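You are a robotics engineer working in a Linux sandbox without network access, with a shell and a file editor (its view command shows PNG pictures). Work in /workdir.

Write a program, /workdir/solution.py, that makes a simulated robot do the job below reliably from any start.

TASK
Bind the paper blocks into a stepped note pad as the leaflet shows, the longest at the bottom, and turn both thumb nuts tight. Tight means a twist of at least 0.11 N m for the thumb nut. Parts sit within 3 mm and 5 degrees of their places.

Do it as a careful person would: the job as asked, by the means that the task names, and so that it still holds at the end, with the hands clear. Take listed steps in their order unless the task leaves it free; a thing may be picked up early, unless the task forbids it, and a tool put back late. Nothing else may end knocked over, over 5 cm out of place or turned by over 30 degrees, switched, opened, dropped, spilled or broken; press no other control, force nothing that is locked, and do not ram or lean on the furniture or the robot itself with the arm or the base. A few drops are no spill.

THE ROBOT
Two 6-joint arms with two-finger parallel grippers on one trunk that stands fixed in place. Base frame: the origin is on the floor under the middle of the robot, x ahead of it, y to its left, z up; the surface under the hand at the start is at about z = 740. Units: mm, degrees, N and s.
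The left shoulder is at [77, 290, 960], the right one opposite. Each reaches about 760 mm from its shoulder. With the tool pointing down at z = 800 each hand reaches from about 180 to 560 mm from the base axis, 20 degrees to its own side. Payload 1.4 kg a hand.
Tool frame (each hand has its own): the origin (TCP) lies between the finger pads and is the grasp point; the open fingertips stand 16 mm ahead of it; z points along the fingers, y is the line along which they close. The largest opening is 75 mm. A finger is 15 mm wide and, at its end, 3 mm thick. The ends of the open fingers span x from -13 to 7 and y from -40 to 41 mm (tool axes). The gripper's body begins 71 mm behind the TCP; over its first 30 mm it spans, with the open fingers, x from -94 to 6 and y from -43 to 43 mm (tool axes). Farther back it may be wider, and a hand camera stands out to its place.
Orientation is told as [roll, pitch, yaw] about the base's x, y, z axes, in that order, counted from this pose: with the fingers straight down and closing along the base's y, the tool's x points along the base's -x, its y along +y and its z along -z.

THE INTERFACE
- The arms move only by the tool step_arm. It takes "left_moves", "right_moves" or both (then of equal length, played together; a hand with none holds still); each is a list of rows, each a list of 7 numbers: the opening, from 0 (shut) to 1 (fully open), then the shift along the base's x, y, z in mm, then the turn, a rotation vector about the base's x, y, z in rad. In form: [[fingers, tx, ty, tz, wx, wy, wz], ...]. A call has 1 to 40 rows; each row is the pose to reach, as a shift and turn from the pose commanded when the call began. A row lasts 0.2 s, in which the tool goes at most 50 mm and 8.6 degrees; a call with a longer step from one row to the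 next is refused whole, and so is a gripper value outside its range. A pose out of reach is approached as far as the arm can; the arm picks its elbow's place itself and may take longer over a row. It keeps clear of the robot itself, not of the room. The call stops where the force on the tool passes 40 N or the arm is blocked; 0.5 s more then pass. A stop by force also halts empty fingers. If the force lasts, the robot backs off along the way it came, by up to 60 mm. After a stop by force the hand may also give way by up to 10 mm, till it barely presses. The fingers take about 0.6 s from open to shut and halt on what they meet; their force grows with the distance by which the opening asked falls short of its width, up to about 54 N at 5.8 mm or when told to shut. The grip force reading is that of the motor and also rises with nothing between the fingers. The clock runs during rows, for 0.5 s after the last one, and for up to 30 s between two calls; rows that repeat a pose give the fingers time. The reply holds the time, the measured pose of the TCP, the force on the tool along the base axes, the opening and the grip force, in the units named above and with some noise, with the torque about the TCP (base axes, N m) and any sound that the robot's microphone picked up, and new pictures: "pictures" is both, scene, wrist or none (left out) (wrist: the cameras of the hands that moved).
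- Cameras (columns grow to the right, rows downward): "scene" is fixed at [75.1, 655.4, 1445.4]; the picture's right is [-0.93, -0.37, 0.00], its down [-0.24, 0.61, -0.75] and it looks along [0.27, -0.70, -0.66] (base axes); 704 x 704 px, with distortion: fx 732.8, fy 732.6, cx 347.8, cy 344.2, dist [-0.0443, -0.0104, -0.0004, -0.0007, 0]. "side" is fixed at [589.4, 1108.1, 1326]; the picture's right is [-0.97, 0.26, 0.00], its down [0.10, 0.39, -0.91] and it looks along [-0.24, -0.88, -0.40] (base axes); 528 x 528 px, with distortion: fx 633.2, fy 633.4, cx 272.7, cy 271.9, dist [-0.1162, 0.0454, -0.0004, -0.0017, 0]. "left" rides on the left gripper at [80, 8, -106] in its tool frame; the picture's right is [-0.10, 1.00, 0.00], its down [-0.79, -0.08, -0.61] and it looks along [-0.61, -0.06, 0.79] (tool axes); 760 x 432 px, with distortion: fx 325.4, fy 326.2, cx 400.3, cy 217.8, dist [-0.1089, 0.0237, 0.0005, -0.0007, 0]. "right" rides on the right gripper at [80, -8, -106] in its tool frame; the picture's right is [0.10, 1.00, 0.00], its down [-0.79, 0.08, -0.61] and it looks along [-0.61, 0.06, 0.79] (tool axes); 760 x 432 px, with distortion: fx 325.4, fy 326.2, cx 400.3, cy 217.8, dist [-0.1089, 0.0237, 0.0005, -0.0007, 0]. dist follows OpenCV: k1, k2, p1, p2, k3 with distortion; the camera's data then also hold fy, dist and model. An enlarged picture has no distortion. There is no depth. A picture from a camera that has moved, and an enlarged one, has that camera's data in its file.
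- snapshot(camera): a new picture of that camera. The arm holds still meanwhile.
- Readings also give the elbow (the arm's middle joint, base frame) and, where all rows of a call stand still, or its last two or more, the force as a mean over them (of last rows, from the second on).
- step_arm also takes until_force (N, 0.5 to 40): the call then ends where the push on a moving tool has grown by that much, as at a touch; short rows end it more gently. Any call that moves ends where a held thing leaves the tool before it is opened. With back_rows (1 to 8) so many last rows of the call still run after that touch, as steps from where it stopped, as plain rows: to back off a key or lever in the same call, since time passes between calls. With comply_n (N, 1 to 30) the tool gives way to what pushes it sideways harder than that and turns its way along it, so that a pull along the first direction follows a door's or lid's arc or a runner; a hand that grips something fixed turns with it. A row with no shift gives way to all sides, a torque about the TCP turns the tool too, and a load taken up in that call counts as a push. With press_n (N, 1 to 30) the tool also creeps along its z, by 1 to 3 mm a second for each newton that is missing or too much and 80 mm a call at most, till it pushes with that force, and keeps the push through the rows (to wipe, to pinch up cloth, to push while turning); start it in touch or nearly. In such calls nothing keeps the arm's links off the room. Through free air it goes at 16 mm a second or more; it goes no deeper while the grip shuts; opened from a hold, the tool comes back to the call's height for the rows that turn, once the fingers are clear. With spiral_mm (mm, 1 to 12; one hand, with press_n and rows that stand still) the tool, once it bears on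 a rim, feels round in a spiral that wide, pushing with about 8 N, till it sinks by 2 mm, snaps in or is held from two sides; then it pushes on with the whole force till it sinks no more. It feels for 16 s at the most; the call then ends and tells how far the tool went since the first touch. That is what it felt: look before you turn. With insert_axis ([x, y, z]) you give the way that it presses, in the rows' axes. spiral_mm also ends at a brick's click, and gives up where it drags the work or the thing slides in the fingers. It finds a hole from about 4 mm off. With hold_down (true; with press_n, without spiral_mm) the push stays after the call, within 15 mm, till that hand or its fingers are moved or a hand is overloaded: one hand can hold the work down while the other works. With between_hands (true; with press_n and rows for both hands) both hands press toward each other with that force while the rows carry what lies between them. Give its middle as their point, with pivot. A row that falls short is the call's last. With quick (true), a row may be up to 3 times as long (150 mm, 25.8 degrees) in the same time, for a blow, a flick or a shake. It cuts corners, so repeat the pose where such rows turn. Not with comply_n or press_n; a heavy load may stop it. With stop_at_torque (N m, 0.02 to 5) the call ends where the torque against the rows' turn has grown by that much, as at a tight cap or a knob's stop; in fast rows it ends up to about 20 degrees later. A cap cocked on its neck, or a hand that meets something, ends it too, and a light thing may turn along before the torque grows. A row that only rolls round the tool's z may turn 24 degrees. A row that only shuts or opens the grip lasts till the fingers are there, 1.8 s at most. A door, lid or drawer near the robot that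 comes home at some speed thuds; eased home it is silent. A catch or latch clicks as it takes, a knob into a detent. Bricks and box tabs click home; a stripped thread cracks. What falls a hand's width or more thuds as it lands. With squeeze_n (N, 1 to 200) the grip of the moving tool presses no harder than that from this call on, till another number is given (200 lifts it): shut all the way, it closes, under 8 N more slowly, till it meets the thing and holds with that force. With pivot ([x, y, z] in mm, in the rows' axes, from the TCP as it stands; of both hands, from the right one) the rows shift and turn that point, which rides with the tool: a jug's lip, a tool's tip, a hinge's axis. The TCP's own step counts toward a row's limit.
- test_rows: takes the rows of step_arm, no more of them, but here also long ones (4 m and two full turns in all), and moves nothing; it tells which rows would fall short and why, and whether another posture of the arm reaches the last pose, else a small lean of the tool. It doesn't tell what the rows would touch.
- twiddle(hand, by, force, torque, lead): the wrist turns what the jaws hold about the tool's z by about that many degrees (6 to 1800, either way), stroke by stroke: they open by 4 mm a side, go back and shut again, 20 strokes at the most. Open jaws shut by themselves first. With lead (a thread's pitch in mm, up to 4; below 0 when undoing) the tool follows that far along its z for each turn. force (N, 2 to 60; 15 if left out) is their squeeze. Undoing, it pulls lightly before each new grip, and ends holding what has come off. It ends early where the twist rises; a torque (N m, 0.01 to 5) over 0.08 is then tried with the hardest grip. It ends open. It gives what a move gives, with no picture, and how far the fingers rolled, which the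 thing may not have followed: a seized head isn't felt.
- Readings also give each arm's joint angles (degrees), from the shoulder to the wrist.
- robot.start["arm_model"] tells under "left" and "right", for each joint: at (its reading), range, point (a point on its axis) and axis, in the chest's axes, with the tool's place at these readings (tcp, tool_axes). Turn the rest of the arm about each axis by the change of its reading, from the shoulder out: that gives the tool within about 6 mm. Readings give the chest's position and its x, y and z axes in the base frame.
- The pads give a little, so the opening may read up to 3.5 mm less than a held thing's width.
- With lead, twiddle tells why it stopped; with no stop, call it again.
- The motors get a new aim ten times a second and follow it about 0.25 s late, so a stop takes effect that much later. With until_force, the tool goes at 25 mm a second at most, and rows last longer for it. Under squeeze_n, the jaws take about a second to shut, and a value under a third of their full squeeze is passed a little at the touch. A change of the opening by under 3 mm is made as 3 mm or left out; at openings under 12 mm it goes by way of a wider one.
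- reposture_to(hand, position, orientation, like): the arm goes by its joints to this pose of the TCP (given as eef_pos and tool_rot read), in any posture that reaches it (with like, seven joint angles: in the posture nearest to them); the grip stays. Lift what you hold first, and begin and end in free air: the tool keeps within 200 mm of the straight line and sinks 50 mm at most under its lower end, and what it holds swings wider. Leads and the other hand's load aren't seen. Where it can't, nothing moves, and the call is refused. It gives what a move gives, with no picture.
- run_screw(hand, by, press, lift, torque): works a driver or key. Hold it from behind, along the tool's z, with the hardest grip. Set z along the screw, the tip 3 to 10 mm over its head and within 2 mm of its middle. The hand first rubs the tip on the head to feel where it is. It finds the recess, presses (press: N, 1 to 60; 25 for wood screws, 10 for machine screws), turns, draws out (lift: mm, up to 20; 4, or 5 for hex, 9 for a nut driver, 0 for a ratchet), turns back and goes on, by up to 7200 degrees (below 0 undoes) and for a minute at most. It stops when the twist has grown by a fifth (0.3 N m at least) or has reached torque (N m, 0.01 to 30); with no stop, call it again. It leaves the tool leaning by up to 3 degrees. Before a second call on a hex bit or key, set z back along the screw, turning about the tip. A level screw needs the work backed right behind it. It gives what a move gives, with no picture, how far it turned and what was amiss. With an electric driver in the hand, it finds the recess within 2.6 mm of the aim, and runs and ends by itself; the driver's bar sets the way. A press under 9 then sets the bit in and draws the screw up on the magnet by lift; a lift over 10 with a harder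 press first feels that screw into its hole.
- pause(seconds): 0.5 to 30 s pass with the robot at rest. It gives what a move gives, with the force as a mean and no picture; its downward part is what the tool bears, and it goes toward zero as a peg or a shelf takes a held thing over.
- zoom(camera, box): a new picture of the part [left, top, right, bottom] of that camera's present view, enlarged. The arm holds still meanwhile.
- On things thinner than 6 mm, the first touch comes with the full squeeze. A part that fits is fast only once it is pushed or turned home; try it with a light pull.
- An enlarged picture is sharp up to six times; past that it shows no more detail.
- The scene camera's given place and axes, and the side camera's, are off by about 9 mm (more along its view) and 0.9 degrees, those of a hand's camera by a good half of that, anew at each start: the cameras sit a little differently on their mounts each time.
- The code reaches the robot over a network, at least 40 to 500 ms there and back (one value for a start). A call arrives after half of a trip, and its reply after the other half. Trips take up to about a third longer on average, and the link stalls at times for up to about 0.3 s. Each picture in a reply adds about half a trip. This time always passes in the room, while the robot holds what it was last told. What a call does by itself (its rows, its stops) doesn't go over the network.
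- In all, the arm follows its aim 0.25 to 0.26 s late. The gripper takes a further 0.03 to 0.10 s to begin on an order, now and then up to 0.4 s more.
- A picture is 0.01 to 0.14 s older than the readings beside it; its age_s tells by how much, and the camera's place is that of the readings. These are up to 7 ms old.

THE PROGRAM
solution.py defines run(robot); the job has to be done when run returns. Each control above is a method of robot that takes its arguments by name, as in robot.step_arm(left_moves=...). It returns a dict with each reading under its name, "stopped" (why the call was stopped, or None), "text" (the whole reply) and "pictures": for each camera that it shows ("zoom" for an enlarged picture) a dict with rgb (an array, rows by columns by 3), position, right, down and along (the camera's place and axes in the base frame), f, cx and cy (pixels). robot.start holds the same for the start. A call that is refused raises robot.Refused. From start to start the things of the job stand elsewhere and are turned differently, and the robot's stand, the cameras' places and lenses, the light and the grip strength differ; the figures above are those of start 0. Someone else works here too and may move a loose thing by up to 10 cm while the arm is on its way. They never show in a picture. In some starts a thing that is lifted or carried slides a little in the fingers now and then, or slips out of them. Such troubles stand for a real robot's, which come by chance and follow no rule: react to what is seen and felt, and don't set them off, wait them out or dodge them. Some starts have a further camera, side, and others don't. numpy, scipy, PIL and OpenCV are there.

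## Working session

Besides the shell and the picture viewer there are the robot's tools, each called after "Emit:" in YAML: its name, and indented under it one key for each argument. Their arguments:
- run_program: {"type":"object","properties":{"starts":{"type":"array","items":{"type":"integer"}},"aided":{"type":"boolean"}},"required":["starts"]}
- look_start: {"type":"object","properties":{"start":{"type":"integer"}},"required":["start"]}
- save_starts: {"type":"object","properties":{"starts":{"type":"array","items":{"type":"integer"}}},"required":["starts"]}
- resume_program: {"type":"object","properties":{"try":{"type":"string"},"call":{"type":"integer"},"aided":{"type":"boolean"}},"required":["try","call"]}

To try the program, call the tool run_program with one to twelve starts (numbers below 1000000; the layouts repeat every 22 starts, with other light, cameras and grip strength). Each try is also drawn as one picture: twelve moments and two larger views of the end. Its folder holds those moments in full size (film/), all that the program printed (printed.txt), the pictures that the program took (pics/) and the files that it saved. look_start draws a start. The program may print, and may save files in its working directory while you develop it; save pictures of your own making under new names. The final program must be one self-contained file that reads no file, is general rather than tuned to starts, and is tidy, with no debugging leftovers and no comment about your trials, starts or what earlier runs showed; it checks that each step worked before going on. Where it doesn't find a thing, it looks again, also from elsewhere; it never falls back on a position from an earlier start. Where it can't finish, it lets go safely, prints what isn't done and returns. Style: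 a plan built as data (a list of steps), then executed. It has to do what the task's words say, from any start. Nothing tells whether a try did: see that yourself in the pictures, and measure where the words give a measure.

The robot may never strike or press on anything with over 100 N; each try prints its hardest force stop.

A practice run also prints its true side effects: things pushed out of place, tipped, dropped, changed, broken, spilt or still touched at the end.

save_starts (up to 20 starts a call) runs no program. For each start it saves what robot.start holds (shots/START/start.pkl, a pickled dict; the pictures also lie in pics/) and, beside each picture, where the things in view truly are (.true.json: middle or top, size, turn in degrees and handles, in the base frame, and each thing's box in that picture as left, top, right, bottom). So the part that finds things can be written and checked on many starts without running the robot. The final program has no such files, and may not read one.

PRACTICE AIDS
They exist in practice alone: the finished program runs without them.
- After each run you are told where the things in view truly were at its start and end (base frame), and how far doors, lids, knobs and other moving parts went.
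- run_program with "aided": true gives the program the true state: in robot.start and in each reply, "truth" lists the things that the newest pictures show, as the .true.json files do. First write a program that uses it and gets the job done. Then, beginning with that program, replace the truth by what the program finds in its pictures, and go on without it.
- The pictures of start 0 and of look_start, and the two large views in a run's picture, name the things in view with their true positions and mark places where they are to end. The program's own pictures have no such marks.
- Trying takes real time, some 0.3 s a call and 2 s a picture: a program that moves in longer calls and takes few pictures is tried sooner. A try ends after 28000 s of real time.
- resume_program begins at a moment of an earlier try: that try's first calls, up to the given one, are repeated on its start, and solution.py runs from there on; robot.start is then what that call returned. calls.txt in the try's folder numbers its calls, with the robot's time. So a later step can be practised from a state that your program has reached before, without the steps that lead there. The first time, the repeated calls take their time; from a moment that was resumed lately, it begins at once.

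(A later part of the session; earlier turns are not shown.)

Emit:
run_program:
  starts: [239,240,241,242,243,244,245,246,247,248,249,250]

```text
start 239: the program ran to its end; ended at 1431 s after 728 calls; force stops 0; side effects: none; picture: runs/062_start239/film.png
truly, at the start (base frame, mm): purple paper block middle [572.0, 163.0, 755.0], turned -89.0 degrees; blue paper block middle [576.0, -125.0, 755.0], turned -91.0 degrees; teal paper block middle [580.0, -45.0, 755.0], turned -89.0 degrees; green paper block middle [584.0, 246.0, 755.0], turned -91.0 degrees; yellow paper block middle [589.0, -209.0, 755.0], turned -91.0 degrees; orange paper block middle [435.0, 165.0, 755.0], turned -91.0 degrees; red paper block middle [439.0, -126.0, 755.0], turned -90.0 degrees; pink paper block middle [600.0, 328.0, 755.0], turned -91.0 degrees; front cover middle [447.0, 246.0, 755.0], turned -89.0 degrees; binding bar middle [506.0, -163.0, 746.0], turned -55.0 degrees; thumb nut middle [385.0, 15.0, 747.0], turned -73.0 degrees; thumb nut middle [392.0, 92.0, 747.0], turned -14.0 degrees; blue tape roll middle [440.0, 525.0, 747.0], turned -90.0 degrees; yellow tape roll middle [445.0, 615.0, 747.0], turned -90.0 degrees; wooden core middle [529.0, 522.0, 761.0], turned -90.0 degrees; green tape roll middle [505.0, 450.0, 747.0], turned -90.0 degrees
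truly, at the end (base frame, mm): purple paper block middle [545.0, 61.0, 749.0], turned -89.0 degrees; blue paper block middle [550.0, 60.0, 752.0], turned -90.0 degrees; teal paper block middle [553.0, 60.0, 755.0], turned -89.0 degrees; green paper block middle [558.0, 60.0, 758.0], turned -90.0 degrees; yellow paper block middle [561.0, 60.0, 761.0], turned -89.0 degrees; orange paper block middle [566.0, 60.0, 764.0], turned -90.0 degrees; red paper block middle [570.0, 60.0, 767.0], turned -90.0 degrees; pink paper block middle [574.0, 61.0, 770.0], turned -90.0 degrees; front cover middle [578.0, 61.0, 773.0], turned -90.0 degrees; binding bar middle [602.0, 61.0, 776.0], turned -90.0 degrees; thumb nut middle [602.0, 41.0, 786.0], turned -158.0 degrees; thumb nut middle [601.0, 81.0, 786.0], turned -104.0 degrees
done

start 240: the program ran to its end; ended at 1422 s after 686 calls; force stops 0; side effects: none; picture: runs/062_start240/film.png
truly, at the start (base frame, mm): purple paper block middle [522.0, 113.0, 755.0], turned -89.0 degrees; blue paper block middle [522.0, -176.0, 755.0], turned -91.0 degrees; teal paper block middle [530.0, -95.0, 755.0], turned -89.0 degrees; green paper block middle [522.0, 192.0, 755.0], turned -95.0 degrees; yellow paper block middle [538.0, -259.0, 755.0], turned -89.0 degrees; orange paper block middle [385.0, 115.0, 755.0], turned -91.0 degrees; red paper block middle [389.0, -176.0, 755.0], turned -89.0 degrees; pink paper block middle [550.0, 278.0, 755.0], turned -91.0 degrees; front cover middle [397.0, 196.0, 755.0], turned -89.0 degrees; binding bar middle [330.0, -224.0, 742.0], turned 90.0 degrees; thumb nut middle [349.0, 22.0, 747.0], turned 53.0 degrees; thumb nut middle [328.0, -36.0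, 747.0], turned 61.0 degrees; back board middle [493.0, 10.0, 763.0], turned -90.0 degrees; green tape roll middle [455.0, 400.0, 747.0], turned -90.0 degrees; leaflet middle [691.0, 10.0, 873.0], turned -90.0 degrees; red tape roll middle [552.0, 400.0, 747.0], turned -90.0 degrees
truly, at the end (base frame, mm): purple paper block middle [495.0, 11.0, 749.0], turned -90.0 degrees; blue paper block middle [500.0, 10.0, 752.0], turned -89.0 degrees; teal paper block middle [504.0, 10.0, 755.0], turned -90.0 degrees; green paper block middle [508.0, 10.0, 758.0], turned -90.0 degrees; yellow paper block middle [511.0, 11.0, 761.0], turned -90.0 degrees; orange paper block middle [516.0, 11.0, 764.0], turned -90.0 degrees; red paper block middle [520.0, 11.0, 767.0], turned -90.0 degrees; pink paper block middle [524.0, 11.0, 770.0], turned -90.0 degrees; front cover middle [528.0, 11.0, 773.0], turned -90.0 degrees; binding bar middle [552.0, 11.0, 776.0], turned 90.0 degrees; thumb nut middle [552.0, 31.0, 786.0], turned -48.0 degrees; thumb nut middle [552.0, -9.0, 786.0], turned 36.0 degrees
done

start 241: the program ran to its end; ended at 1310 s after 704 calls; force stops 0; side effects: none; picture: runs/062_start241/film.png
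truly, at the start (base frame, mm): purple paper block middle [522.0, 113.0, 755.0], turned -89.0 degrees; blue paper block middle [526.0, -175.0, 755.0], turned -91.0 degrees; teal paper block middle [530.0, -95.0, 755.0], turned -89.0 degrees; green paper block middle [534.0, 196.0, 755.0], turned -91.0 degrees; yellow paper block middle [538.0, -259.0, 755.0], turned -89.0 degrees; orange paper block middle [385.0, 115.0, 755.0], turned -91.0 degrees; red paper block middle [389.0, -176.0, 755.0], turned -89.0 degrees; pink paper block middle [549.0, 276.0, 755.0], turned -90.0 degrees; front cover middle [397.0, 196.0, 755.0], turned -89.0 degrees; binding bar middle [349.0, -53.0, 751.0], turned -59.0 degrees; thumb nut middle [389.0, 34.0, 747.0], turned 54.0 degrees; thumb nut middle [345.0, 39.0, 747.0], turned -155.0 degrees; back board middle [493.0, 10.0, 763.0], turned -90.0 degrees; green tape roll middle [455.0, 400.0, 747.0], turned -90.0 degrees; blue tape roll middle [390.0, 475.0, 747.0], turned -90.0 degrees; red tape roll middle [552.0, 400.0, 747.0], turned -90.0 degrees
truly, at the end (base frame, mm): purple paper block middle [496.0, 10.0, 749.0], turned -89.0 degrees; blue paper block middle [500.0, 10.0, 752.0], turned -90.0 degrees; teal paper block middle [504.0, 10.0, 755.0], turned -90.0 degrees; green paper block middle [508.0, 11.0, 758.0], turned -90.0 degrees; yellow paper block middle [512.0, 10.0, 761.0], turned -89.0 degrees; orange paper block middle [516.0, 10.0, 764.0], turned -89.0 degrees; red paper block middle [520.0, 10.0, 767.0], turned -89.0 degrees; pink paper block middle [524.0, 10.0, 770.0], turned -89.0 degrees; front cover middle [529.0, 10.0, 773.0], turned -89.0 degrees; binding bar middle [553.0, 11.0, 776.0],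 turned -89.0 degrees; thumb nut middle [551.0, 31.0, 786.0], turned -51.0 degrees; thumb nut middle [552.0, -9.0, 786.0], turned 104.0 degrees
done

start 242: the program ran to its end; ended at 1557 s after 693 calls; force stops 0; side effects: none; picture: runs/062_start242/film.png
truly, at the start (base frame, mm): purple paper block middle [472.0, 113.0, 755.0], turned -89.0 degrees; blue paper block middle [476.0, -175.0, 755.0], turned -91.0 degrees; teal paper block middle [480.0, -95.0, 755.0], turned -89.0 degrees; green paper block middle [471.0, 194.0, 755.0], turned -90.0 degrees; yellow paper block middle [491.0, -255.0, 755.0], turned -88.0 degrees; orange paper block middle [335.0, 115.0, 755.0], turned -91.0 degrees; red paper block middle [339.0, -176.0, 755.0], turned -89.0 degrees; pink paper block middle [500.0, 278.0, 755.0], turned -91.0 degrees; front cover middle [347.0, 196.0, 755.0], turned -89.0 degrees; binding bar middle [281.0, 36.0, 742.0], turned -114.0 degrees; thumb nut middle [345.0, 34.0, 747.0], turned -123.0 degrees; thumb nut middle [289.0, -27.0, 747.0], turned -112.0 degrees; back board middle [443.0, 10.0, 763.0], turned -90.0 degrees; green tape roll middle [405.0, 400.0, 747.0], turned -90.0 degrees; leaflet middle [641.0, 10.0, 873.0], turned -90.0 degrees; red tape roll middle [502.0, 400.0, 747.0], turned -90.0 degrees
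truly, at the end (base frame, mm): purple paper block middle [445.0, 10.0, 749.0], turned -89.0 degrees; blue paper block middle [450.0, 9.0, 752.0], turned -89.0 degrees; teal paper block middle [453.0, 10.0, 755.0], turned -89.0 degrees; green paper block middle [458.0, 10.0, 758.0], turned -90.0 degrees; yellow paper block middle [462.0, 10.0, 761.0], turned -90.0 degrees; orange paper block middle [466.0, 10.0, 764.0], turned -89.0 degrees; red paper block middle [469.0, 11.0, 767.0], turned -89.0 degrees; pink paper block middle [474.0, 11.0, 770.0], turned -90.0 degrees; front cover middle [478.0, 11.0, 773.0], turned -90.0 degrees; binding bar middle [502.0, 12.0, 776.0], turned 90.0 degrees; thumb nut middle [501.0, 31.0, 786.0], turned 133.0 degrees; thumb nut middle [502.0, -9.0, 786.0], turned 168.0 degrees
done

start 243: the program ran to its end; ended at 1386 s after 714 calls; force stops 0; side effects: none; picture: runs/062_start243/film.png
truly, at the start (base frame, mm): purple paper block middle [522.0, 113.0, 755.0], turned -89.0 degrees; blue paper block middle [526.0, -175.0, 755.0], turned -91.0 degrees; teal paper block middle [530.0, -95.0, 755.0], turned -89.0 degrees; green paper block middle [534.0, 196.0, 755.0], turned -91.0 degrees; yellow paper block middle [538.0, -259.0, 755.0], turned -89.0 degrees; orange paper block middle [385.0, 115.0, 755.0], turned -91.0 degrees; red paper block middle [389.0, -176.0, 755.0], turned -89.0 degrees; pink paper block middle [551.0, 287.0, 755.0], turned -91.0 degrees; front cover middle [397.0, 196.0, 755.0], turned -89.0 degrees; binding bar middle [361.0, -16.0, 742.0], turned -143.0 degrees; thumb nut middle [315.0, 48.0, 747.0], turned -88.0 degrees; thumb nut middle [301.0, -56.0,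 747.0], turned -61.0 degrees; green tape roll middle [455.0, 400.0, 747.0], turned -90.0 degrees; back board middle [493.0, 10.0, 763.0], turned -90.0 degrees; blue tape roll middle [390.0, 475.0, 747.0], turned -90.0 degrees; red tape roll middle [552.0, 400.0, 747.0], turned -90.0 degrees
truly, at the end (base frame, mm): purple paper block middle [496.0, 10.0, 749.0], turned -89.0 degrees; blue paper block middle [500.0, 10.0, 752.0], turned -89.0 degrees; teal paper block middle [504.0, 10.0, 755.0], turned -89.0 degrees; green paper block middle [508.0, 10.0, 758.0], turned -90.0 degrees; yellow paper block middle [512.0, 10.0, 761.0], turned -89.0 degrees; orange paper block middle [516.0, 10.0, 764.0], turned -89.0 degrees; red paper block middle [520.0, 10.0, 767.0], turned -89.0 degrees; pink paper block middle [524.0, 10.0, 770.0], turned -90.0 degrees; front cover middle [528.0, 10.0, 773.0], turned -90.0 degrees; binding bar middle [552.0, 11.0, 776.0], turned -90.0 degrees; thumb nut middle [551.0, 31.0, 786.0], turned -178.0 degrees; thumb nut middle [552.0, -9.0, 786.0], turned -102.0 degrees
done

start 244: the program ran to its end; ended at 1332 s after 680 calls; force stops 0; side effects: none; picture: runs/062_start244/film.png
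truly, at the start (base frame, mm): purple paper block middle [522.0, 63.0, 755.0], turned -89.0 degrees; blue paper block middle [526.0, -225.0, 755.0], turned -91.0 degrees; teal paper block middle [530.0, -145.0, 755.0], turned -89.0 degrees; green paper block middle [534.0, 146.0, 755.0], turned -91.0 degrees; yellow paper block middle [538.0, -309.0, 755.0], turned -89.0 degrees; orange paper block middle [385.0, 65.0, 755.0], turned -91.0 degrees; red paper block middle [389.0, -226.0, 755.0], turned -89.0 degrees; pink paper block middle [552.0, 235.0, 755.0], turned -92.0 degrees; front cover middle [397.0, 146.0, 755.0], turned -89.0 degrees; binding bar middle [340.0, -136.0, 750.0], turned -25.0 degrees; thumb nut middle [381.0, -38.0, 747.0], turned -160.0 degrees; thumb nut middle [337.0, -37.0, 747.0], turned 76.0 degrees; back board middle [493.0, -40.0, 763.0], turned -90.0 degrees; green tape roll middle [455.0, 350.0, 747.0], turned -90.0 degrees; leaflet middle [691.0, -40.0, 873.0], turned -90.0 degrees; blue tape roll middle [390.0, 425.0, 747.0], turned -90.0 degrees
truly, at the end (base frame, mm): purple paper block middle [496.0, -39.0, 749.0], turned -89.0 degrees; blue paper block middle [500.0, -40.0, 752.0], turned -89.0 degrees; teal paper block middle [504.0, -39.0, 755.0], turned -89.0 degrees; green paper block middle [508.0, -40.0, 758.0], turned -89.0 degrees; yellow paper block middle [512.0, -40.0, 761.0], turned -89.0 degrees; orange paper block middle [516.0, -40.0, 764.0], turned -89.0 degrees; red paper block middle [520.0, -40.0, 767.0], turned -89.0 degrees; pink paper block middle [524.0, -39.0, 770.0], turned -89.0 degrees; front cover middle [528.0, -39.0, 773.0], turned -90.0 degrees; binding bar middle [552.0, -39.0, 776.0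], turned -90.0 degrees; thumb nut middle [552.0, -59.0, 786.0], turned 161.0 degrees; thumb nut middle [551.0, -19.0, 786.0], turned 31.0 degrees
done

start 245: the program ran to its end; ended at 1355 s after 691 calls; force stops 0; side effects: none; picture: runs/062_start245/film.png
truly, at the start (base frame, mm): purple paper block middle [555.0, -253.0, 755.0], turned -134.0 degrees; blue paper block middle [354.0, -460.0, 755.0], turned -136.0 degrees; teal paper block middle [414.0, -406.0, 755.0], turned -134.0 degrees; green paper block middle [623.0, -203.0, 755.0], turned -136.0 degrees; yellow paper block middle [314.0, -537.0, 755.0], turned -134.0 degrees; orange paper block middle [460.0, -156.0, 755.0], turned -136.0 degrees; red paper block middle [257.0, -364.0, 755.0], turned -134.0 degrees; pink paper block middle [689.0, -156.0, 755.0], turned -135.0 degrees; front cover middle [525.0, -107.0, 755.0], turned -134.0 degrees; binding bar middle [357.0, -278.0, 742.0], turned 134.0 degrees; thumb nut middle [389.0, -191.0, 747.0], turned 49.0 degrees; thumb nut middle [294.0, -224.0, 747.0], turned -163.0 degrees; back board middle [462.0, -306.0, 763.0], turned -135.0 degrees; leaflet middle [602.0, -446.0, 873.0], turned -135.0 degrees
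truly, at the end (base frame, mm): purple paper block middle [464.0, -309.0, 749.0], turned -134.0 degrees; blue paper block middle [467.0, -311.0, 752.0], turned -135.0 degrees; teal paper block middle [469.0, -314.0, 755.0], turned -134.0 degrees; green paper block middle [472.0, -316.0, 758.0], turned -134.0 degrees; yellow paper block middle [475.0, -319.0, 761.0], turned -134.0 degrees; orange paper block middle [478.0, -322.0, 764.0], turned -134.0 degrees; red paper block middle [481.0, -325.0, 767.0], turned -134.0 degrees; pink paper block middle [484.0, -328.0, 770.0], turned -135.0 degrees; front cover middle [487.0, -330.0, 773.0], turned -135.0 degrees; binding bar middle [504.0, -347.0, 776.0], turned 44.0 degrees; thumb nut middle [518.0, -333.0, 786.0], turned 26.0 degrees; thumb nut middle [490.0, -361.0, 786.0], turned 173.0 degrees
could not put the binding bar on the posts: the binding bar slipped out of the right hand
done

start 246: the program ran to its end; ended at 1471 s after 765 calls; force stops 0; side effects: none; picture: runs/062_start246/film.png
truly, at the start (base frame, mm): purple paper block middle [572.0, 163.0, 755.0], turned -89.0 degrees; blue paper block middle [573.0, -128.0, 755.0], turned -96.0 degrees; teal paper block middle [580.0, -45.0, 755.0], turned -89.0 degrees; green paper block middle [584.0, 246.0, 755.0], turned -91.0 degrees; yellow paper block middle [588.0, -209.0, 755.0], turned -89.0 degrees; orange paper block middle [435.0, 165.0, 755.0], turned -91.0 degrees; red paper block middle [440.0, -139.0, 755.0], turned -92.0 degrees; pink paper block middle [600.0, 328.0, 755.0], turned -91.0 degrees; front cover middle [447.0, 301.0, 755.0], turned -87.0 degrees; binding bar middle [424.0, 107.0, 750.0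], turned 107.0 degrees; thumb nut middle [391.0, 23.0, 747.0], turned -63.0 degrees; thumb nut middle [362.0, 70.0, 747.0], turned 60.0 degrees; back board middle [543.0, 60.0, 763.0], turned -90.0 degrees; green tape roll middle [505.0, 450.0, 747.0], turned -90.0 degrees; blue tape roll middle [440.0, 525.0, 747.0], turned -90.0 degrees; wooden core middle [529.0, 522.0, 761.0], turned -90.0 degrees
truly, at the end (base frame, mm): purple paper block middle [545.0, 61.0, 749.0], turned -89.0 degrees; blue paper block middle [549.0, 61.0, 752.0], turned -89.0 degrees; teal paper block middle [553.0, 60.0, 755.0], turned -89.0 degrees; green paper block middle [557.0, 60.0, 758.0], turned -89.0 degrees; yellow paper block middle [561.0, 60.0, 761.0], turned -89.0 degrees; orange paper block middle [566.0, 61.0, 764.0], turned -90.0 degrees; red paper block middle [570.0, 61.0, 767.0], turned -90.0 degrees; pink paper block middle [574.0, 61.0, 770.0], turned -90.0 degrees; front cover middle [578.0, 62.0, 773.0], turned -90.0 degrees; binding bar middle [602.0, 61.0, 776.0], turned 90.0 degrees; thumb nut middle [602.0, 81.0, 786.0], turned -150.0 degrees; thumb nut middle [602.0, 41.0, 786.0], turned -27.0 degrees
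done

start 247: the program ran to its end; ended at 1400 s after 735 calls; force stops 0; side effects: none; picture: runs/062_start247/film.png
truly, at the start (base frame, mm): purple paper block middle [572.0, 163.0, 755.0], turned -89.0 degrees; blue paper block middle [571.0, -124.0, 755.0], turned -93.0 degrees; teal paper block middle [580.0, -45.0, 755.0], turned -89.0 degrees; green paper block middle [570.0, 250.0, 755.0], turned -90.0 degrees; yellow paper block middle [588.0, -209.0, 755.0], turned -89.0 degrees; orange paper block middle [434.0, 169.0, 755.0], turned -90.0 degrees; red paper block middle [439.0, -126.0, 755.0], turned -89.0 degrees; pink paper block middle [600.0, 328.0, 755.0], turned -91.0 degrees; front cover middle [447.0, 246.0, 755.0], turned -89.0 degrees; binding bar middle [395.0, 12.0, 742.0], turned -147.0 degrees; thumb nut middle [395.0, 70.0, 747.0], turned 33.0 degrees; thumb nut middle [361.0, 114.0, 747.0], turned -17.0 degrees; back board middle [543.0, 60.0, 763.0], turned -90.0 degrees; green tape roll middle [505.0, 450.0, 747.0], turned -90.0 degrees
truly, at the end (base frame, mm): purple paper block middle [545.0, 61.0, 749.0], turned -89.0 degrees; blue paper block middle [549.0, 60.0, 752.0], turned -89.0 degrees; teal paper block middle [553.0, 60.0, 755.0], turned -89.0 degrees; green paper block middle [557.0, 61.0, 758.0], turned -89.0 degrees; yellow paper block middle [561.0, 61.0, 761.0], turned -90.0 degrees; orange paper block middle [565.0, 61.0, 764.0], turned -90.0 degrees; red paper block middle [569.0, 61.0, 767.0], turned -90.0 degrees; pink paper block middle [574.0, 61.0, 770.0], turned -90.0 degrees; front cover middle [578.0, 61.0, 773.0], turned -90.0 degrees; binding bar middle [602.0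, 61.0, 776.0], turned -90.0 degrees; thumb nut middle [601.0, 81.0, 786.0], turned -47.0 degrees; thumb nut middle [602.0, 41.0, 786.0], turned -94.0 degrees
done

start 248: the program ran to its end; ended at 1468 s after 760 calls; force stops 0; side effects: none; picture: runs/062_start248/film.png
truly, at the start (base frame, mm): purple paper block middle [572.0, 163.0, 755.0], turned -89.0 degrees; blue paper block middle [576.0, -125.0, 755.0], turned -91.0 degrees; teal paper block middle [580.0, -45.0, 755.0], turned -89.0 degrees; green paper block middle [584.0, 246.0, 755.0], turned -91.0 degrees; yellow paper block middle [588.0, -209.0, 755.0], turned -89.0 degrees; orange paper block middle [435.0, 165.0, 755.0], turned -91.0 degrees; red paper block middle [439.0, -126.0, 755.0], turned -89.0 degrees; pink paper block middle [600.0, 328.0, 755.0], turned -91.0 degrees; front cover middle [447.0, 246.0, 755.0], turned -89.0 degrees; binding bar middle [405.0, -193.0, 754.0], turned -2.0 degrees; thumb nut middle [389.0, 91.0, 747.0], turned -117.0 degrees; thumb nut middle [377.0, 27.0, 747.0], turned 143.0 degrees; back board middle [543.0, 60.0, 763.0], turned -90.0 degrees; green tape roll middle [505.0, 450.0, 747.0], turned -90.0 degrees; leaflet middle [741.0, 60.0, 873.0], turned -90.0 degrees; blue tape roll middle [440.0, 525.0, 747.0], turned -90.0 degrees
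truly, at the end (base frame, mm): purple paper block middle [545.0, 60.0, 749.0], turned -89.0 degrees; blue paper block middle [550.0, 60.0, 752.0], turned -89.0 degrees; teal paper block middle [554.0, 60.0, 755.0], turned -90.0 degrees; green paper block middle [558.0, 60.0, 758.0], turned -90.0 degrees; yellow paper block middle [562.0, 61.0, 761.0], turned -90.0 degrees; orange paper block middle [566.0, 61.0, 764.0], turned -90.0 degrees; red paper block middle [570.0, 61.0, 767.0], turned -90.0 degrees; pink paper block middle [574.0, 61.0, 770.0], turned -90.0 degrees; front cover middle [578.0, 61.0, 773.0], turned -90.0 degrees; binding bar middle [602.0, 61.0, 776.0], turned 90.0 degrees; thumb nut middle [602.0, 41.0, 786.0], turned 148.0 degrees; thumb nut middle [602.0, 81.0, 786.0], turned 44.0 degrees
done

start 249: the program ran to its end; ended at 1579 s after 711 calls; force stops 0; side effects: none; picture: runs/062_start249/film.png
truly, at the start (base frame, mm): purple paper block middle [522.0, 163.0, 755.0], turned -89.0 degrees; blue paper block middle [526.0, -125.0, 755.0], turned -91.0 degrees; teal paper block middle [530.0, -45.0, 755.0], turned -89.0 degrees; green paper block middle [534.0, 246.0, 755.0], turned -91.0 degrees; yellow paper block middle [538.0, -209.0, 755.0], turned -89.0 degrees; orange paper block middle [385.0, 165.0, 755.0], turned -91.0 degrees; red paper block middle [389.0, -126.0, 755.0], turned -89.0 degrees; pink paper block middle [550.0, 328.0, 755.0], turned -91.0 degrees; front cover middle [397.0, 246.0, 755.0], turned -89.0 degrees; binding bar middle [439.0, -166.0, 752.0], turned -120.0 degrees; thumb nut middle [364.0, 37.0, 747.0], turned -18.0 degrees; thumb nut middle [363.0, 77.0,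 747.0], turned -178.0 degrees; back board middle [493.0, 60.0, 763.0], turned -90.0 degrees; green tape roll middle [455.0, 450.0, 747.0], turned -90.0 degrees; leaflet middle [691.0, 73.0, 873.0], turned -90.0 degrees; red tape roll middle [552.0, 450.0, 747.0], turned -90.0 degrees
truly, at the end (base frame, mm): purple paper block middle [495.0, 60.0, 749.0], turned -89.0 degrees; blue paper block middle [500.0, 59.0, 752.0], turned -89.0 degrees; teal paper block middle [503.0, 61.0, 755.0], turned -89.0 degrees; green paper block middle [507.0, 60.0, 758.0], turned -89.0 degrees; yellow paper block middle [511.0, 60.0, 761.0], turned -89.0 degrees; orange paper block middle [515.0, 60.0, 764.0], turned -89.0 degrees; red paper block middle [519.0, 60.0, 767.0], turned -89.0 degrees; pink paper block middle [523.0, 60.0, 770.0], turned -89.0 degrees; front cover middle [527.0, 61.0, 773.0], turned -89.0 degrees; binding bar middle [551.0, 61.0, 776.0], turned -89.0 degrees; thumb nut middle [551.0, 81.0, 786.0], turned -105.0 degrees; thumb nut middle [552.0, 41.0, 786.0], turned 94.0 degrees
done

start 250: the program ran to its end; ended at 1443 s after 721 calls; force stops 0; side effects: none; picture: runs/062_start250/film.png
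truly, at the start (base frame, mm): purple paper block middle [520.0, 166.0, 755.0], turned -87.0 degrees; blue paper block middle [526.0, -125.0, 755.0], turned -91.0 degrees; teal paper block middle [530.0, -45.0, 755.0], turned -89.0 degrees; green paper block middle [534.0, 246.0, 755.0], turned -91.0 degrees; yellow paper block middle [543.0, -207.0, 755.0], turned -85.0 degrees; orange paper block middle [385.0, 165.0, 755.0], turned -91.0 degrees; red paper block middle [389.0, -126.0, 755.0], turned -89.0 degrees; pink paper block middle [550.0, 328.0, 755.0], turned -91.0 degrees; front cover middle [396.0, 257.0, 755.0], turned -88.0 degrees; binding bar middle [386.0, -196.0, 746.0], turned -98.0 degrees; thumb nut middle [310.0, 39.0, 747.0], turned -78.0 degrees; thumb nut middle [372.0, 98.0, 747.0], turned -163.0 degrees; back board middle [493.0, 60.0, 763.0], turned -90.0 degrees; green tape roll middle [455.0, 450.0, 747.0], turned -90.0 degrees; leaflet middle [691.0, 60.0, 873.0], turned -90.0 degrees
truly, at the end (base frame, mm): purple paper block middle [496.0, 60.0, 749.0], turned -90.0 degrees; blue paper block middle [499.0, 60.0, 752.0], turned -89.0 degrees; teal paper block middle [503.0, 60.0, 755.0], turned -89.0 degrees; green paper block middle [508.0, 60.0, 758.0], turned -90.0 degrees; yellow paper block middle [512.0, 60.0, 761.0], turned -90.0 degrees; orange paper block middle [516.0, 60.0, 764.0], turned -90.0 degrees; red paper block middle [520.0, 60.0, 767.0], turned -90.0 degrees; pink paper block middle [524.0, 61.0, 770.0], turned -90.0 degrees; front cover middle [528.0, 61.0, 773.0], turned -90.0 degrees; binding bar middle [552.0, 61.0, 776.0], turned -90.0 degrees; thumb nut middle [552.0, 41.0, 786.0], turned -138.0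 degrees; thumb nut middle [551.0, 81.0, 786.0], turned 99.0 degrees
could not put the purple paper block on the posts: the purple paper block is not made out between the fingers
done
```

```bash
cd /workdir && md5sum solution.py dev/final_062.py && wc -l solution.py && python3 -m py_compile solution.py && head -60 solution.py
```

```text
77cacc82c8eef3e0cf59ba1519c3da7f  solution.py
77cacc82c8eef3e0cf59ba1519c3da7f  dev/final_062.py
1763 solution.py
"""Bind paper blocks into a stepped note pad and turn both thumb nuts tight.

Each hand finds the binding jig in its own pictures, and so learns where it truly is. The parts are found by
colour and outline, and are measured again before the grip, in the fingers and on the stack. The steps of
the job are listed in make_plan; execute does them in order and tries again where one did not work.
"""
from itertools import islice, product

import cv2
import numpy as np
from scipy import fft
from scipy.optimize import minimize
from scipy.spatial.transform import Rotation

# ---------------------------------------------------------------- geometry

X, Y, Z = np.eye(3)
DOWN = np.diag([-1.0, 1.0, -1.0])           # tool axes at roll = pitch = yaw = 0
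inv, norm, rad = np.linalg.inv, np.linalg.norm, np.radians


def rot(vector):
    return cv2.Rodrigues(np.asarray(vector, float))[0]


def rotvec(matrix):
    return Rotation.from_matrix(matrix).as_rotvec()


def frame(axes=np.eye(3), origin=(0, 0, 0)):
    pose = np.eye(4)
    pose[:3, :3], pose[:3, 3] = axes, origin
    return pose


def flat(origin, yaw=0.0):
    return frame(rot(Z * rad(yaw)), origin)


def tool(origin, yaw=0.0, tilt=0.0):
    """Tool pose with the fingers leaning forward by tilt about their closing line."""
    return frame(rot(Z * rad(yaw)) @ rot(-Y * rad(tilt)) @ DOWN, origin)


def twist(x):
    return frame(rot(x[3:6]), x[:3])


def shifted(pose, shift):
    return frame(origin=shift) @ pose


def apply(pose, points):
    return np.asarray(points, float) @ pose[:3, :3].T + pose[:3, 3]


def spread_out(poses, points):
    """The points under each of the poses."""
    return points @ poses[:, :3, :3].transpose(0, 2, 1) + poses[:, None, :3, 3]
```

Emit:
run_program:
  starts: [251,252,253,254,255,256,257,258,259,260]

```text
start 251: the program ran to its end; ended at 662 s after 430 calls; force stops 0; side effects: none; picture: runs/063_start251/film.png
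truly, at the start (base frame, mm): purple paper block middle [522.0, 163.0, 755.0], turned -89.0 degrees; blue paper block middle [526.0, -125.0, 755.0], turned -91.0 degrees; teal paper block middle [530.0, -45.0, 755.0], turned -89.0 degrees; green paper block middle [534.0, 246.0, 755.0], turned -91.0 degrees; yellow paper block middle [538.0, -209.0, 755.0], turned -89.0 degrees; orange paper block middle [385.0, 165.0, 755.0], turned -91.0 degrees; red paper block middle [392.0, -135.0, 755.0], turned -89.0 degrees; pink paper block middle [550.0, 328.0, 755.0], turned -91.0 degrees; front cover middle [397.0, 246.0, 755.0], turned -89.0 degrees; binding bar middle [500.0, -168.0, 754.0], turned -1.0 degrees; thumb nut middle [385.0, 84.0, 747.0], turned -143.0 degrees; thumb nut middle [329.0, 48.0, 747.0], turned 58.0 degrees; back board middle [493.0, 60.0, 763.0], turned -90.0 degrees; green tape roll middle [455.0, 450.0, 747.0], turned -90.0 degrees; leaflet middle [691.0, 60.0, 873.0], turned -90.0 degrees; red tape roll middle [552.0, 450.0, 747.0], turned -90.0 degrees
truly, at the end (base frame, mm): purple paper block middle [496.0, 60.0, 749.0], turned -90.0 degrees; blue paper block middle [500.0, 61.0, 752.0], turned -90.0 degrees; teal paper block middle [503.0, 60.0, 755.0], turned -90.0 degrees; green paper block middle [507.0, 61.0, 758.0], turned -90.0 degrees; yellow paper block middle [511.0, 59.0, 761.0], turned -90.0 degrees; orange paper block middle [515.0, 61.0, 764.0], turned -90.0 degrees; red paper block middle [520.0, 59.0, 767.0], turned -90.0 degrees; pink paper block middle [524.0, 59.0, 770.0], turned -89.0 degrees; front cover middle [527.0, 60.0, 773.0], turned -90.0 degrees; binding bar middle [552.0, 61.0, 776.0], turned -90.0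 degrees; thumb nut middle [385.0, 84.0, 747.0], turned -143.0 degrees; thumb nut middle [329.0, 48.0, 747.0], turned 58.0 degrees; back board middle [493.0, 60.0, 763.0], turned -90.0 degrees; leaflet middle [691.0, 60.0, 873.0], turned -90.0 degrees; red tape roll middle [552.0, 450.0, 747.0], turned -90.0 degrees; green tape roll middle [455.0, 450.0, 747.0], turned -90.0 degrees
could not screw the left thumb nut down: the left hand cannot reach there
could not screw the left thumb nut down: the left hand cannot reach there
could not screw the left thumb nut down: the left hand cannot reach there
could not screw the left thumb nut down: the left hand cannot reach there
could not take the hands clear: the left hand cannot reach there
could not take the hands clear: the left hand cannot reach there
could not take the hands clear: the left hand cannot reach there
could not take the hands clear: the left hand cannot reach there
not done: screw the left thumb nut down; screw the right thumb nut down; tighten the right thumb nut; tighten the left thumb nut; take the hands clear

start 252: the program ran to its end; ended at 1689 s after 769 calls; force stops 0; side effects: none; picture: runs/063_start252/film.png
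truly, at the start (base frame, mm): purple paper block middle [572.0, 113.0, 755.0], turned -89.0 degrees; blue paper block middle [569.0, -179.0, 755.0], turned -94.0 degrees; teal paper block middle [580.0, -95.0, 755.0], turned -89.0 degrees; green paper block middle [584.0, 196.0, 755.0], turned -91.0 degrees; yellow paper block middle [588.0, -259.0, 755.0], turned -89.0 degrees; orange paper block middle [435.0, 115.0, 755.0], turned -91.0 degrees; red paper block middle [439.0, -176.0, 755.0], turned -89.0 degrees; pink paper block middle [600.0, 278.0, 755.0], turned -91.0 degrees; front cover middle [447.0, 196.0, 755.0], turned -89.0 degrees; binding bar middle [501.0, -370.0, 742.0], turned 144.0 degrees; thumb nut middle [358.0, -92.0, 747.0], turned -88.0 degrees; thumb nut middle [385.0, -35.0, 747.0], turned -89.0 degrees; blue tape roll middle [440.0, 475.0, 747.0], turned -90.0 degrees; yellow tape roll middle [445.0, 565.0, 747.0], turned -90.0 degrees; green tape roll middle [505.0, 400.0, 747.0], turned -90.0 degrees; wooden core middle [529.0, 472.0, 761.0], turned -90.0 degrees
truly, at the end (base frame, mm): purple paper block middle [546.0, 11.0, 749.0], turned -89.0 degrees; blue paper block middle [549.0, 10.0, 752.0], turned -89.0 degrees; teal paper block middle [554.0, 10.0, 755.0], turned -89.0 degrees; green paper block middle [557.0, 10.0, 758.0], turned -89.0 degrees; yellow paper block middle [562.0, 10.0, 761.0], turned -89.0 degrees; orange paper block middle [565.0, 10.0, 764.0], turned -89.0 degrees; red paper block middle [570.0, 11.0, 767.0], turned -90.0 degrees; pink paper block middle [574.0, 11.0, 770.0], turned -91.0 degrees; front cover middle [578.0, 11.0, 773.0], turned -90.0 degrees; binding bar middle [602.0, 11.0,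 776.0], turned 90.0 degrees; thumb nut middle [602.0, -9.0, 786.0], turned -128.0 degrees; thumb nut middle [601.0, 31.0, 786.0], turned 178.0 degrees
done

start 253: the program ran to its end; ended at 1466 s after 744 calls; force stops 0; side effects: none; picture: runs/063_start253/film.png
truly, at the start (base frame, mm): purple paper block middle [522.0, 63.0, 755.0], turned -89.0 degrees; blue paper block middle [526.0, -225.0, 755.0], turned -91.0 degrees; teal paper block middle [530.0, -145.0, 755.0], turned -89.0 degrees; green paper block middle [534.0, 146.0, 755.0], turned -91.0 degrees; yellow paper block middle [538.0, -309.0, 755.0], turned -89.0 degrees; orange paper block middle [385.0, 65.0, 755.0], turned -91.0 degrees; red paper block middle [389.0, -226.0, 755.0], turned -89.0 degrees; pink paper block middle [550.0, 228.0, 755.0], turned -91.0 degrees; front cover middle [397.0, 146.0, 755.0], turned -89.0 degrees; binding bar middle [535.0, -358.0, 752.0], turned -127.0 degrees; thumb nut middle [469.0, 14.0, 747.0], turned -5.0 degrees; thumb nut middle [358.0, -24.0, 747.0], turned -31.0 degrees; blue tape roll middle [390.0, 425.0, 747.0], turned -90.0 degrees; yellow tape roll middle [395.0, 515.0, 747.0], turned -90.0 degrees; wooden core middle [479.0, 422.0, 761.0], turned -90.0 degrees; green tape roll middle [455.0, 350.0, 747.0], turned -90.0 degrees
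truly, at the end (base frame, mm): purple paper block middle [495.0, -39.0, 749.0], turned -90.0 degrees; blue paper block middle [499.0, -40.0, 752.0], turned -89.0 degrees; teal paper block middle [504.0, -40.0, 755.0], turned -89.0 degrees; green paper block middle [507.0, -39.0, 758.0], turned -89.0 degrees; yellow paper block middle [512.0, -39.0, 761.0], turned -89.0 degrees; orange paper block middle [515.0, -40.0, 764.0], turned -89.0 degrees; red paper block middle [519.0, -39.0, 767.0], turned -89.0 degrees; pink paper block middle [523.0, -39.0, 770.0], turned -89.0 degrees; front cover middle [527.0, -39.0, 773.0], turned -90.0 degrees; binding bar middle [551.0, -38.0, 776.0], turned -89.0 degrees; thumb nut middle [552.0, -59.0, 786.0], turned -108.0 degrees; thumb nut middle [551.0, -19.0, 786.0], turned -78.0 degrees
done

start 254: the program ran to its end; ended at 1381 s after 710 calls; force stops 0; side effects: none; picture: runs/063_start254/film.png
truly, at the start (base frame, mm): purple paper block middle [522.0, 113.0, 755.0], turned -89.0 degrees; blue paper block middle [526.0, -175.0, 755.0], turned -91.0 degrees; teal paper block middle [530.0, -95.0, 755.0], turned -89.0 degrees; green paper block middle [534.0, 196.0, 755.0], turned -91.0 degrees; yellow paper block middle [538.0, -259.0, 755.0], turned -89.0 degrees; orange paper block middle [385.0, 115.0, 755.0], turned -91.0 degrees; red paper block middle [390.0, -170.0, 755.0], turned -90.0 degrees; pink paper block middle [551.0, 273.0, 755.0], turned -91.0 degrees; front cover middle [397.0, 196.0, 755.0], turned -89.0 degrees; binding bar middle [493.0, -72.0, 759.0], turned 117.0 degrees; thumb nut middle [328.0, -38.0, 747.0], turned -79.0 degrees; thumb nut middle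 [379.0, -28.0, 747.0], turned 140.0 degrees; back board middle [493.0, 10.0, 763.0], turned -90.0 degrees; green tape roll middle [455.0, 400.0, 747.0], turned -90.0 degrees; blue tape roll middle [390.0, 475.0, 747.0], turned -90.0 degrees; red tape roll middle [552.0, 400.0, 747.0], turned -90.0 degrees
truly, at the end (base frame, mm): purple paper block middle [495.0, 10.0, 749.0], turned -89.0 degrees; blue paper block middle [500.0, 11.0, 752.0], turned -90.0 degrees; teal paper block middle [503.0, 11.0, 755.0], turned -90.0 degrees; green paper block middle [507.0, 11.0, 758.0], turned -90.0 degrees; yellow paper block middle [511.0, 11.0, 761.0], turned -90.0 degrees; orange paper block middle [516.0, 10.0, 764.0], turned -90.0 degrees; red paper block middle [520.0, 11.0, 767.0], turned -90.0 degrees; pink paper block middle [524.0, 11.0, 770.0], turned -90.0 degrees; front cover middle [528.0, 11.0, 773.0], turned -90.0 degrees; binding bar middle [552.0, 11.0, 776.0], turned 90.0 degrees; thumb nut middle [552.0, -9.0, 786.0], turned -101.0 degrees; thumb nut middle [551.0, 31.0, 786.0], turned 42.0 degrees
done

start 255: the program ran to its end; ended at 1343 s after 698 calls; force stops 0; side effects: none; picture: runs/063_start255/film.png
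truly, at the start (base frame, mm): purple paper block middle [522.0, 63.0, 755.0], turned -89.0 degrees; blue paper block middle [526.0, -225.0, 755.0], turned -91.0 degrees; teal paper block middle [530.0, -145.0, 755.0], turned -89.0 degrees; green paper block middle [521.0, 148.0, 755.0], turned -88.0 degrees; yellow paper block middle [537.0, -307.0, 755.0], turned -94.0 degrees; orange paper block middle [385.0, 65.0, 755.0], turned -91.0 degrees; red paper block middle [389.0, -226.0, 755.0], turned -89.0 degrees; pink paper block middle [550.0, 228.0, 755.0], turned -91.0 degrees; front cover middle [397.0, 146.0, 755.0], turned -89.0 degrees; binding bar middle [349.0, -85.0, 742.0], turned -175.0 degrees; thumb nut middle [305.0, -2.0, 747.0], turned -126.0 degrees; thumb nut middle [372.0, -37.0, 747.0], turned -72.0 degrees; back board middle [493.0, -40.0, 763.0], turned -90.0 degrees; green tape roll middle [455.0, 350.0, 747.0], turned -90.0 degrees; blue tape roll middle [390.0, 425.0, 747.0], turned -90.0 degrees; red tape roll middle [552.0, 350.0, 747.0], turned -90.0 degrees
truly, at the end (base frame, mm): purple paper block middle [495.0, -40.0, 749.0], turned -89.0 degrees; blue paper block middle [500.0, -40.0, 752.0], turned -89.0 degrees; teal paper block middle [504.0, -40.0, 755.0], turned -89.0 degrees; green paper block middle [507.0, -40.0, 758.0], turned -89.0 degrees; yellow paper block middle [511.0, -40.0, 761.0], turned -89.0 degrees; orange paper block middle [516.0, -39.0, 764.0], turned -89.0 degrees; red paper block middle [519.0, -40.0, 767.0], turned -89.0 degrees; pink paper block middle [523.0, -40.0, 770.0], turned -89.0 degrees; front cover middle [527.0, -39.0, 773.0], turned -89.0 degrees; binding bar middle [551.0, -39.0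, 776.0], turned 90.0 degrees; thumb nut middle [552.0, -59.0, 786.0], turned 169.0 degrees; thumb nut middle [551.0, -19.0, 786.0], turned -109.0 degrees
done

start 256: the program ran to its end; ended at 1344 s after 686 calls; force stops 0; side effects: none; picture: runs/063_start256/film.png
truly, at the start (base frame, mm): purple paper block middle [517.0, 9.0, 755.0], turned -89.0 degrees; blue paper block middle [526.0, -275.0, 755.0], turned -91.0 degrees; teal paper block middle [530.0, -195.0, 755.0], turned -89.0 degrees; green paper block middle [534.0, 96.0, 755.0], turned -91.0 degrees; yellow paper block middle [538.0, -359.0, 755.0], turned -89.0 degrees; orange paper block middle [370.0, 18.0, 755.0], turned -92.0 degrees; red paper block middle [389.0, -276.0, 755.0], turned -89.0 degrees; pink paper block middle [550.0, 178.0, 755.0], turned -91.0 degrees; front cover middle [397.0, 96.0, 755.0], turned -89.0 degrees; binding bar middle [441.0, -354.0, 752.0], turned -60.0 degrees; thumb nut middle [352.0, -75.0, 747.0], turned -22.0 degrees; thumb nut middle [390.0, -95.0, 747.0], turned 37.0 degrees; blue tape roll middle [390.0, 375.0, 747.0], turned -90.0 degrees; yellow tape roll middle [395.0, 465.0, 747.0], turned -90.0 degrees; back board middle [493.0, -90.0, 763.0], turned -90.0 degrees; wooden core middle [479.0, 372.0, 761.0], turned -90.0 degrees
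truly, at the end (base frame, mm): purple paper block middle [495.0, -91.0, 749.0], turned -89.0 degrees; blue paper block middle [500.0, -91.0, 752.0], turned -89.0 degrees; teal paper block middle [503.0, -91.0, 755.0], turned -89.0 degrees; green paper block middle [508.0, -90.0, 758.0], turned -89.0 degrees; yellow paper block middle [511.0, -90.0, 761.0], turned -89.0 degrees; orange paper block middle [516.0, -90.0, 764.0], turned -89.0 degrees; red paper block middle [520.0, -89.0, 767.0], turned -89.0 degrees; pink paper block middle [524.0, -89.0, 770.0], turned -89.0 degrees; front cover middle [528.0, -89.0, 773.0], turned -90.0 degrees; binding bar middle [551.0, -88.0, 776.0], turned -90.0 degrees; thumb nut middle [552.0, -69.0, 786.0], turned -60.0 degrees; thumb nut middle [552.0, -109.0, 786.0], turned -3.0 degrees
done

start 257: the program ran to its end; ended at 1398 s after 689 calls; force stops 0; side effects: none; picture: runs/063_start257/film.png
truly, at the start (base frame, mm): purple paper block middle [472.0, 63.0, 755.0], turned -89.0 degrees; blue paper block middle [476.0, -225.0, 755.0], turned -91.0 degrees; teal paper block middle [480.0, -145.0, 755.0], turned -89.0 degrees; green paper block middle [473.0, 148.0, 755.0], turned -94.0 degrees; yellow paper block middle [488.0, -309.0, 755.0], turned -89.0 degrees; orange paper block middle [335.0, 65.0, 755.0], turned -91.0 degrees; red paper block middle [339.0, -226.0, 755.0], turned -89.0 degrees; pink paper block middle [500.0, 232.0, 755.0], turned -94.0 degrees; front cover middle [346.0, 164.0, 755.0], turned -89.0 degrees; binding bar middle [261.0, -34.0, 742.0], turned -109.0 degrees; thumb nut middle [317.0, -27.0, 747.0], turned -73.0 degrees; thumb nut middle [281.0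, -101.0, 747.0], turned 20.0 degrees; back board middle [443.0, -40.0, 763.0], turned -90.0 degrees; leaflet middle [641.0, -40.0, 873.0], turned -90.0 degrees; green tape roll middle [405.0, 350.0, 747.0], turned -90.0 degrees; blue tape roll middle [340.0, 425.0, 747.0], turned -90.0 degrees
truly, at the end (base frame, mm): purple paper block middle [445.0, -41.0, 749.0], turned -89.0 degrees; blue paper block middle [450.0, -42.0, 752.0], turned -88.0 degrees; teal paper block middle [454.0, -42.0, 755.0], turned -88.0 degrees; green paper block middle [458.0, -40.0, 758.0], turned -89.0 degrees; yellow paper block middle [462.0, -40.0, 761.0], turned -90.0 degrees; orange paper block middle [466.0, -40.0, 764.0], turned -90.0 degrees; red paper block middle [470.0, -40.0, 767.0], turned -90.0 degrees; pink paper block middle [474.0, -40.0, 770.0], turned -90.0 degrees; front cover middle [478.0, -39.0, 773.0], turned -90.0 degrees; binding bar middle [502.0, -39.0, 776.0], turned 90.0 degrees; thumb nut middle [502.0, -59.0, 786.0], turned -104.0 degrees; thumb nut middle [502.0, -19.0, 786.0], turned -25.0 degrees; wooden core middle [429.0, 422.0, 761.0], turned -90.0 degrees
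done

start 258: the program ran to its end; ended at 1352 s after 736 calls; force stops 0; side effects: none; picture: runs/063_start258/film.png
truly, at the start (base frame, mm): purple paper block middle [522.0, 113.0, 755.0], turned -89.0 degrees; blue paper block middle [526.0, -175.0, 755.0], turned -91.0 degrees; teal paper block middle [530.0, -95.0, 755.0], turned -89.0 degrees; green paper block middle [522.0, 189.0, 755.0], turned -92.0 degrees; yellow paper block middle [538.0, -259.0, 755.0], turned -89.0 degrees; orange paper block middle [385.0, 115.0, 755.0], turned -91.0 degrees; red paper block middle [390.0, -192.0, 755.0], turned -89.0 degrees; pink paper block middle [551.0, 286.0, 755.0], turned -91.0 degrees; front cover middle [397.0, 196.0, 755.0], turned -89.0 degrees; binding bar middle [512.0, -276.0, 759.0], turned 111.0 degrees; thumb nut middle [357.0, -26.0, 747.0], turned -134.0 degrees; thumb nut middle [330.0, 52.0, 747.0], turned 44.0 degrees; blue tape roll middle [390.0, 475.0, 747.0], turned -90.0 degrees; yellow tape roll middle [395.0, 565.0, 747.0], turned -90.0 degrees; green tape roll middle [455.0, 400.0, 747.0], turned -90.0 degrees; wooden core middle [479.0, 472.0, 761.0], turned -90.0 degrees
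truly, at the end (base frame, mm): purple paper block middle [496.0, 10.0, 749.0], turned -89.0 degrees; blue paper block middle [500.0, 10.0, 752.0], turned -89.0 degrees; teal paper block middle [504.0, 10.0, 755.0], turned -89.0 degrees; green paper block middle [508.0, 10.0, 758.0], turned -89.0 degrees; yellow paper block middle [512.0, 10.0, 761.0], turned -89.0 degrees; orange paper block middle [515.0, 10.0, 764.0], turned -89.0 degrees; red paper block middle [520.0, 10.0, 767.0], turned -89.0 degrees; pink paper block middle [524.0, 10.0, 770.0], turned -89.0 degrees; front cover middle [528.0, 11.0, 773.0], turned -89.0 degrees; binding bar middle [552.0, 11.0, 776.0], turned 90.0 degrees; thumb nut middle [551.0, 31.0, 786.0], turned 132.0 degrees; thumb nut middle [552.0, -9.0, 786.0], turned 14.0 degrees
done

start 259: the program ran to its end; ended at 1473 s after 741 calls; force stops 0; side effects: none; picture: runs/063_start259/film.png
truly, at the start (base frame, mm): purple paper block middle [522.0, 13.0, 755.0], turned -89.0 degrees; blue paper block middle [522.0, -283.0, 755.0], turned -87.0 degrees; teal paper block middle [530.0, -195.0, 755.0], turned -89.0 degrees; green paper block middle [534.0, 96.0, 755.0], turned -91.0 degrees; yellow paper block middle [538.0, -359.0, 755.0], turned -89.0 degrees; orange paper block middle [385.0, 15.0, 755.0], turned -91.0 degrees; red paper block middle [389.0, -276.0, 755.0], turned -89.0 degrees; pink paper block middle [550.0, 178.0, 755.0], turned -91.0 degrees; front cover middle [397.0, 96.0, 755.0], turned -89.0 degrees; binding bar middle [369.0, -105.0, 742.0], turned 129.0 degrees; thumb nut middle [350.0, -116.0, 747.0], turned 41.0 degrees; thumb nut middle [311.0, -14.0, 747.0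], turned 44.0 degrees; yellow tape roll middle [395.0, 465.0, 747.0], turned -90.0 degrees; wooden core middle [479.0, 448.0, 761.0], turned -90.0 degrees; blue tape roll middle [390.0, 375.0, 747.0], turned -90.0 degrees; wooden core middle [479.0, 372.0, 761.0], turned -90.0 degrees
truly, at the end (base frame, mm): purple paper block middle [495.0, -90.0, 749.0], turned -89.0 degrees; blue paper block middle [500.0, -90.0, 752.0], turned -89.0 degrees; teal paper block middle [503.0, -90.0, 755.0], turned -89.0 degrees; green paper block middle [507.0, -90.0, 758.0], turned -90.0 degrees; yellow paper block middle [511.0, -90.0, 761.0], turned -89.0 degrees; orange paper block middle [515.0, -90.0, 764.0], turned -89.0 degrees; red paper block middle [520.0, -90.0, 767.0], turned -89.0 degrees; pink paper block middle [523.0, -90.0, 770.0], turned -89.0 degrees; front cover middle [527.0, -89.0, 773.0], turned -89.0 degrees; binding bar middle [551.0, -89.0, 776.0], turned 90.0 degrees; thumb nut middle [551.0, -69.0, 786.0], turned -2.0 degrees; thumb nut middle [552.0, -109.0, 786.0], turned -4.0 degrees
done

start 260: the program ran to its end; ended at 1501 s after 804 calls; force stops 0; side effects: none; picture: runs/063_start260/film.png
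truly, at the start (base frame, mm): purple paper block middle [470.0, 114.0, 755.0], turned -90.0 degrees; blue paper block middle [476.0, -175.0, 755.0], turned -91.0 degrees; teal paper block middle [480.0, -95.0, 755.0], turned -89.0 degrees; green paper block middle [484.0, 196.0, 755.0], turned -91.0 degrees; yellow paper block middle [488.0, -259.0, 755.0], turned -89.0 degrees; orange paper block middle [335.0, 115.0, 755.0], turned -91.0 degrees; red paper block middle [339.0, -156.0, 755.0], turned -87.0 degrees; pink paper block middle [500.0, 278.0, 755.0], turned -91.0 degrees; front cover middle [346.0, 203.0, 755.0], turned -89.0 degrees; binding bar middle [291.0, 183.0, 745.0], turned 103.0 degrees; thumb nut middle [280.0, 9.0, 747.0], turned 52.0 degrees; thumb nut middle [267.0, -53.0, 747.0], turned 164.0 degrees; green tape roll middle [405.0, 400.0, 747.0], turned -90.0 degrees; blue tape roll middle [340.0, 475.0, 747.0], turned -90.0 degrees; red tape roll middle [502.0, 400.0, 747.0], turned -90.0 degrees; wooden core middle [429.0, 472.0, 761.0], turned -90.0 degrees
truly, at the end (base frame, mm): purple paper block middle [446.0, 10.0, 749.0], turned -89.0 degrees; blue paper block middle [450.0, 9.0, 752.0], turned -89.0 degrees; teal paper block middle [454.0, 10.0, 755.0], turned -89.0 degrees; green paper block middle [457.0, 10.0, 758.0], turned -89.0 degrees; yellow paper block middle [462.0, 10.0, 761.0], turned -89.0 degrees; orange paper block middle [466.0, 11.0, 764.0], turned -89.0 degrees; red paper block middle [470.0, 11.0, 767.0], turned -89.0 degrees; pink paper block middle [474.0, 11.0, 770.0], turned -89.0 degrees; front cover middle [478.0, 11.0, 773.0], turned -90.0 degrees; binding bar middle [502.0, 11.0, 776.0],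 turned 90.0 degrees; thumb nut middle [501.0, 31.0, 786.0], turned -2.0 degrees; thumb nut middle [502.0, -9.0, 786.0], turned 63.0 degrees
done
```

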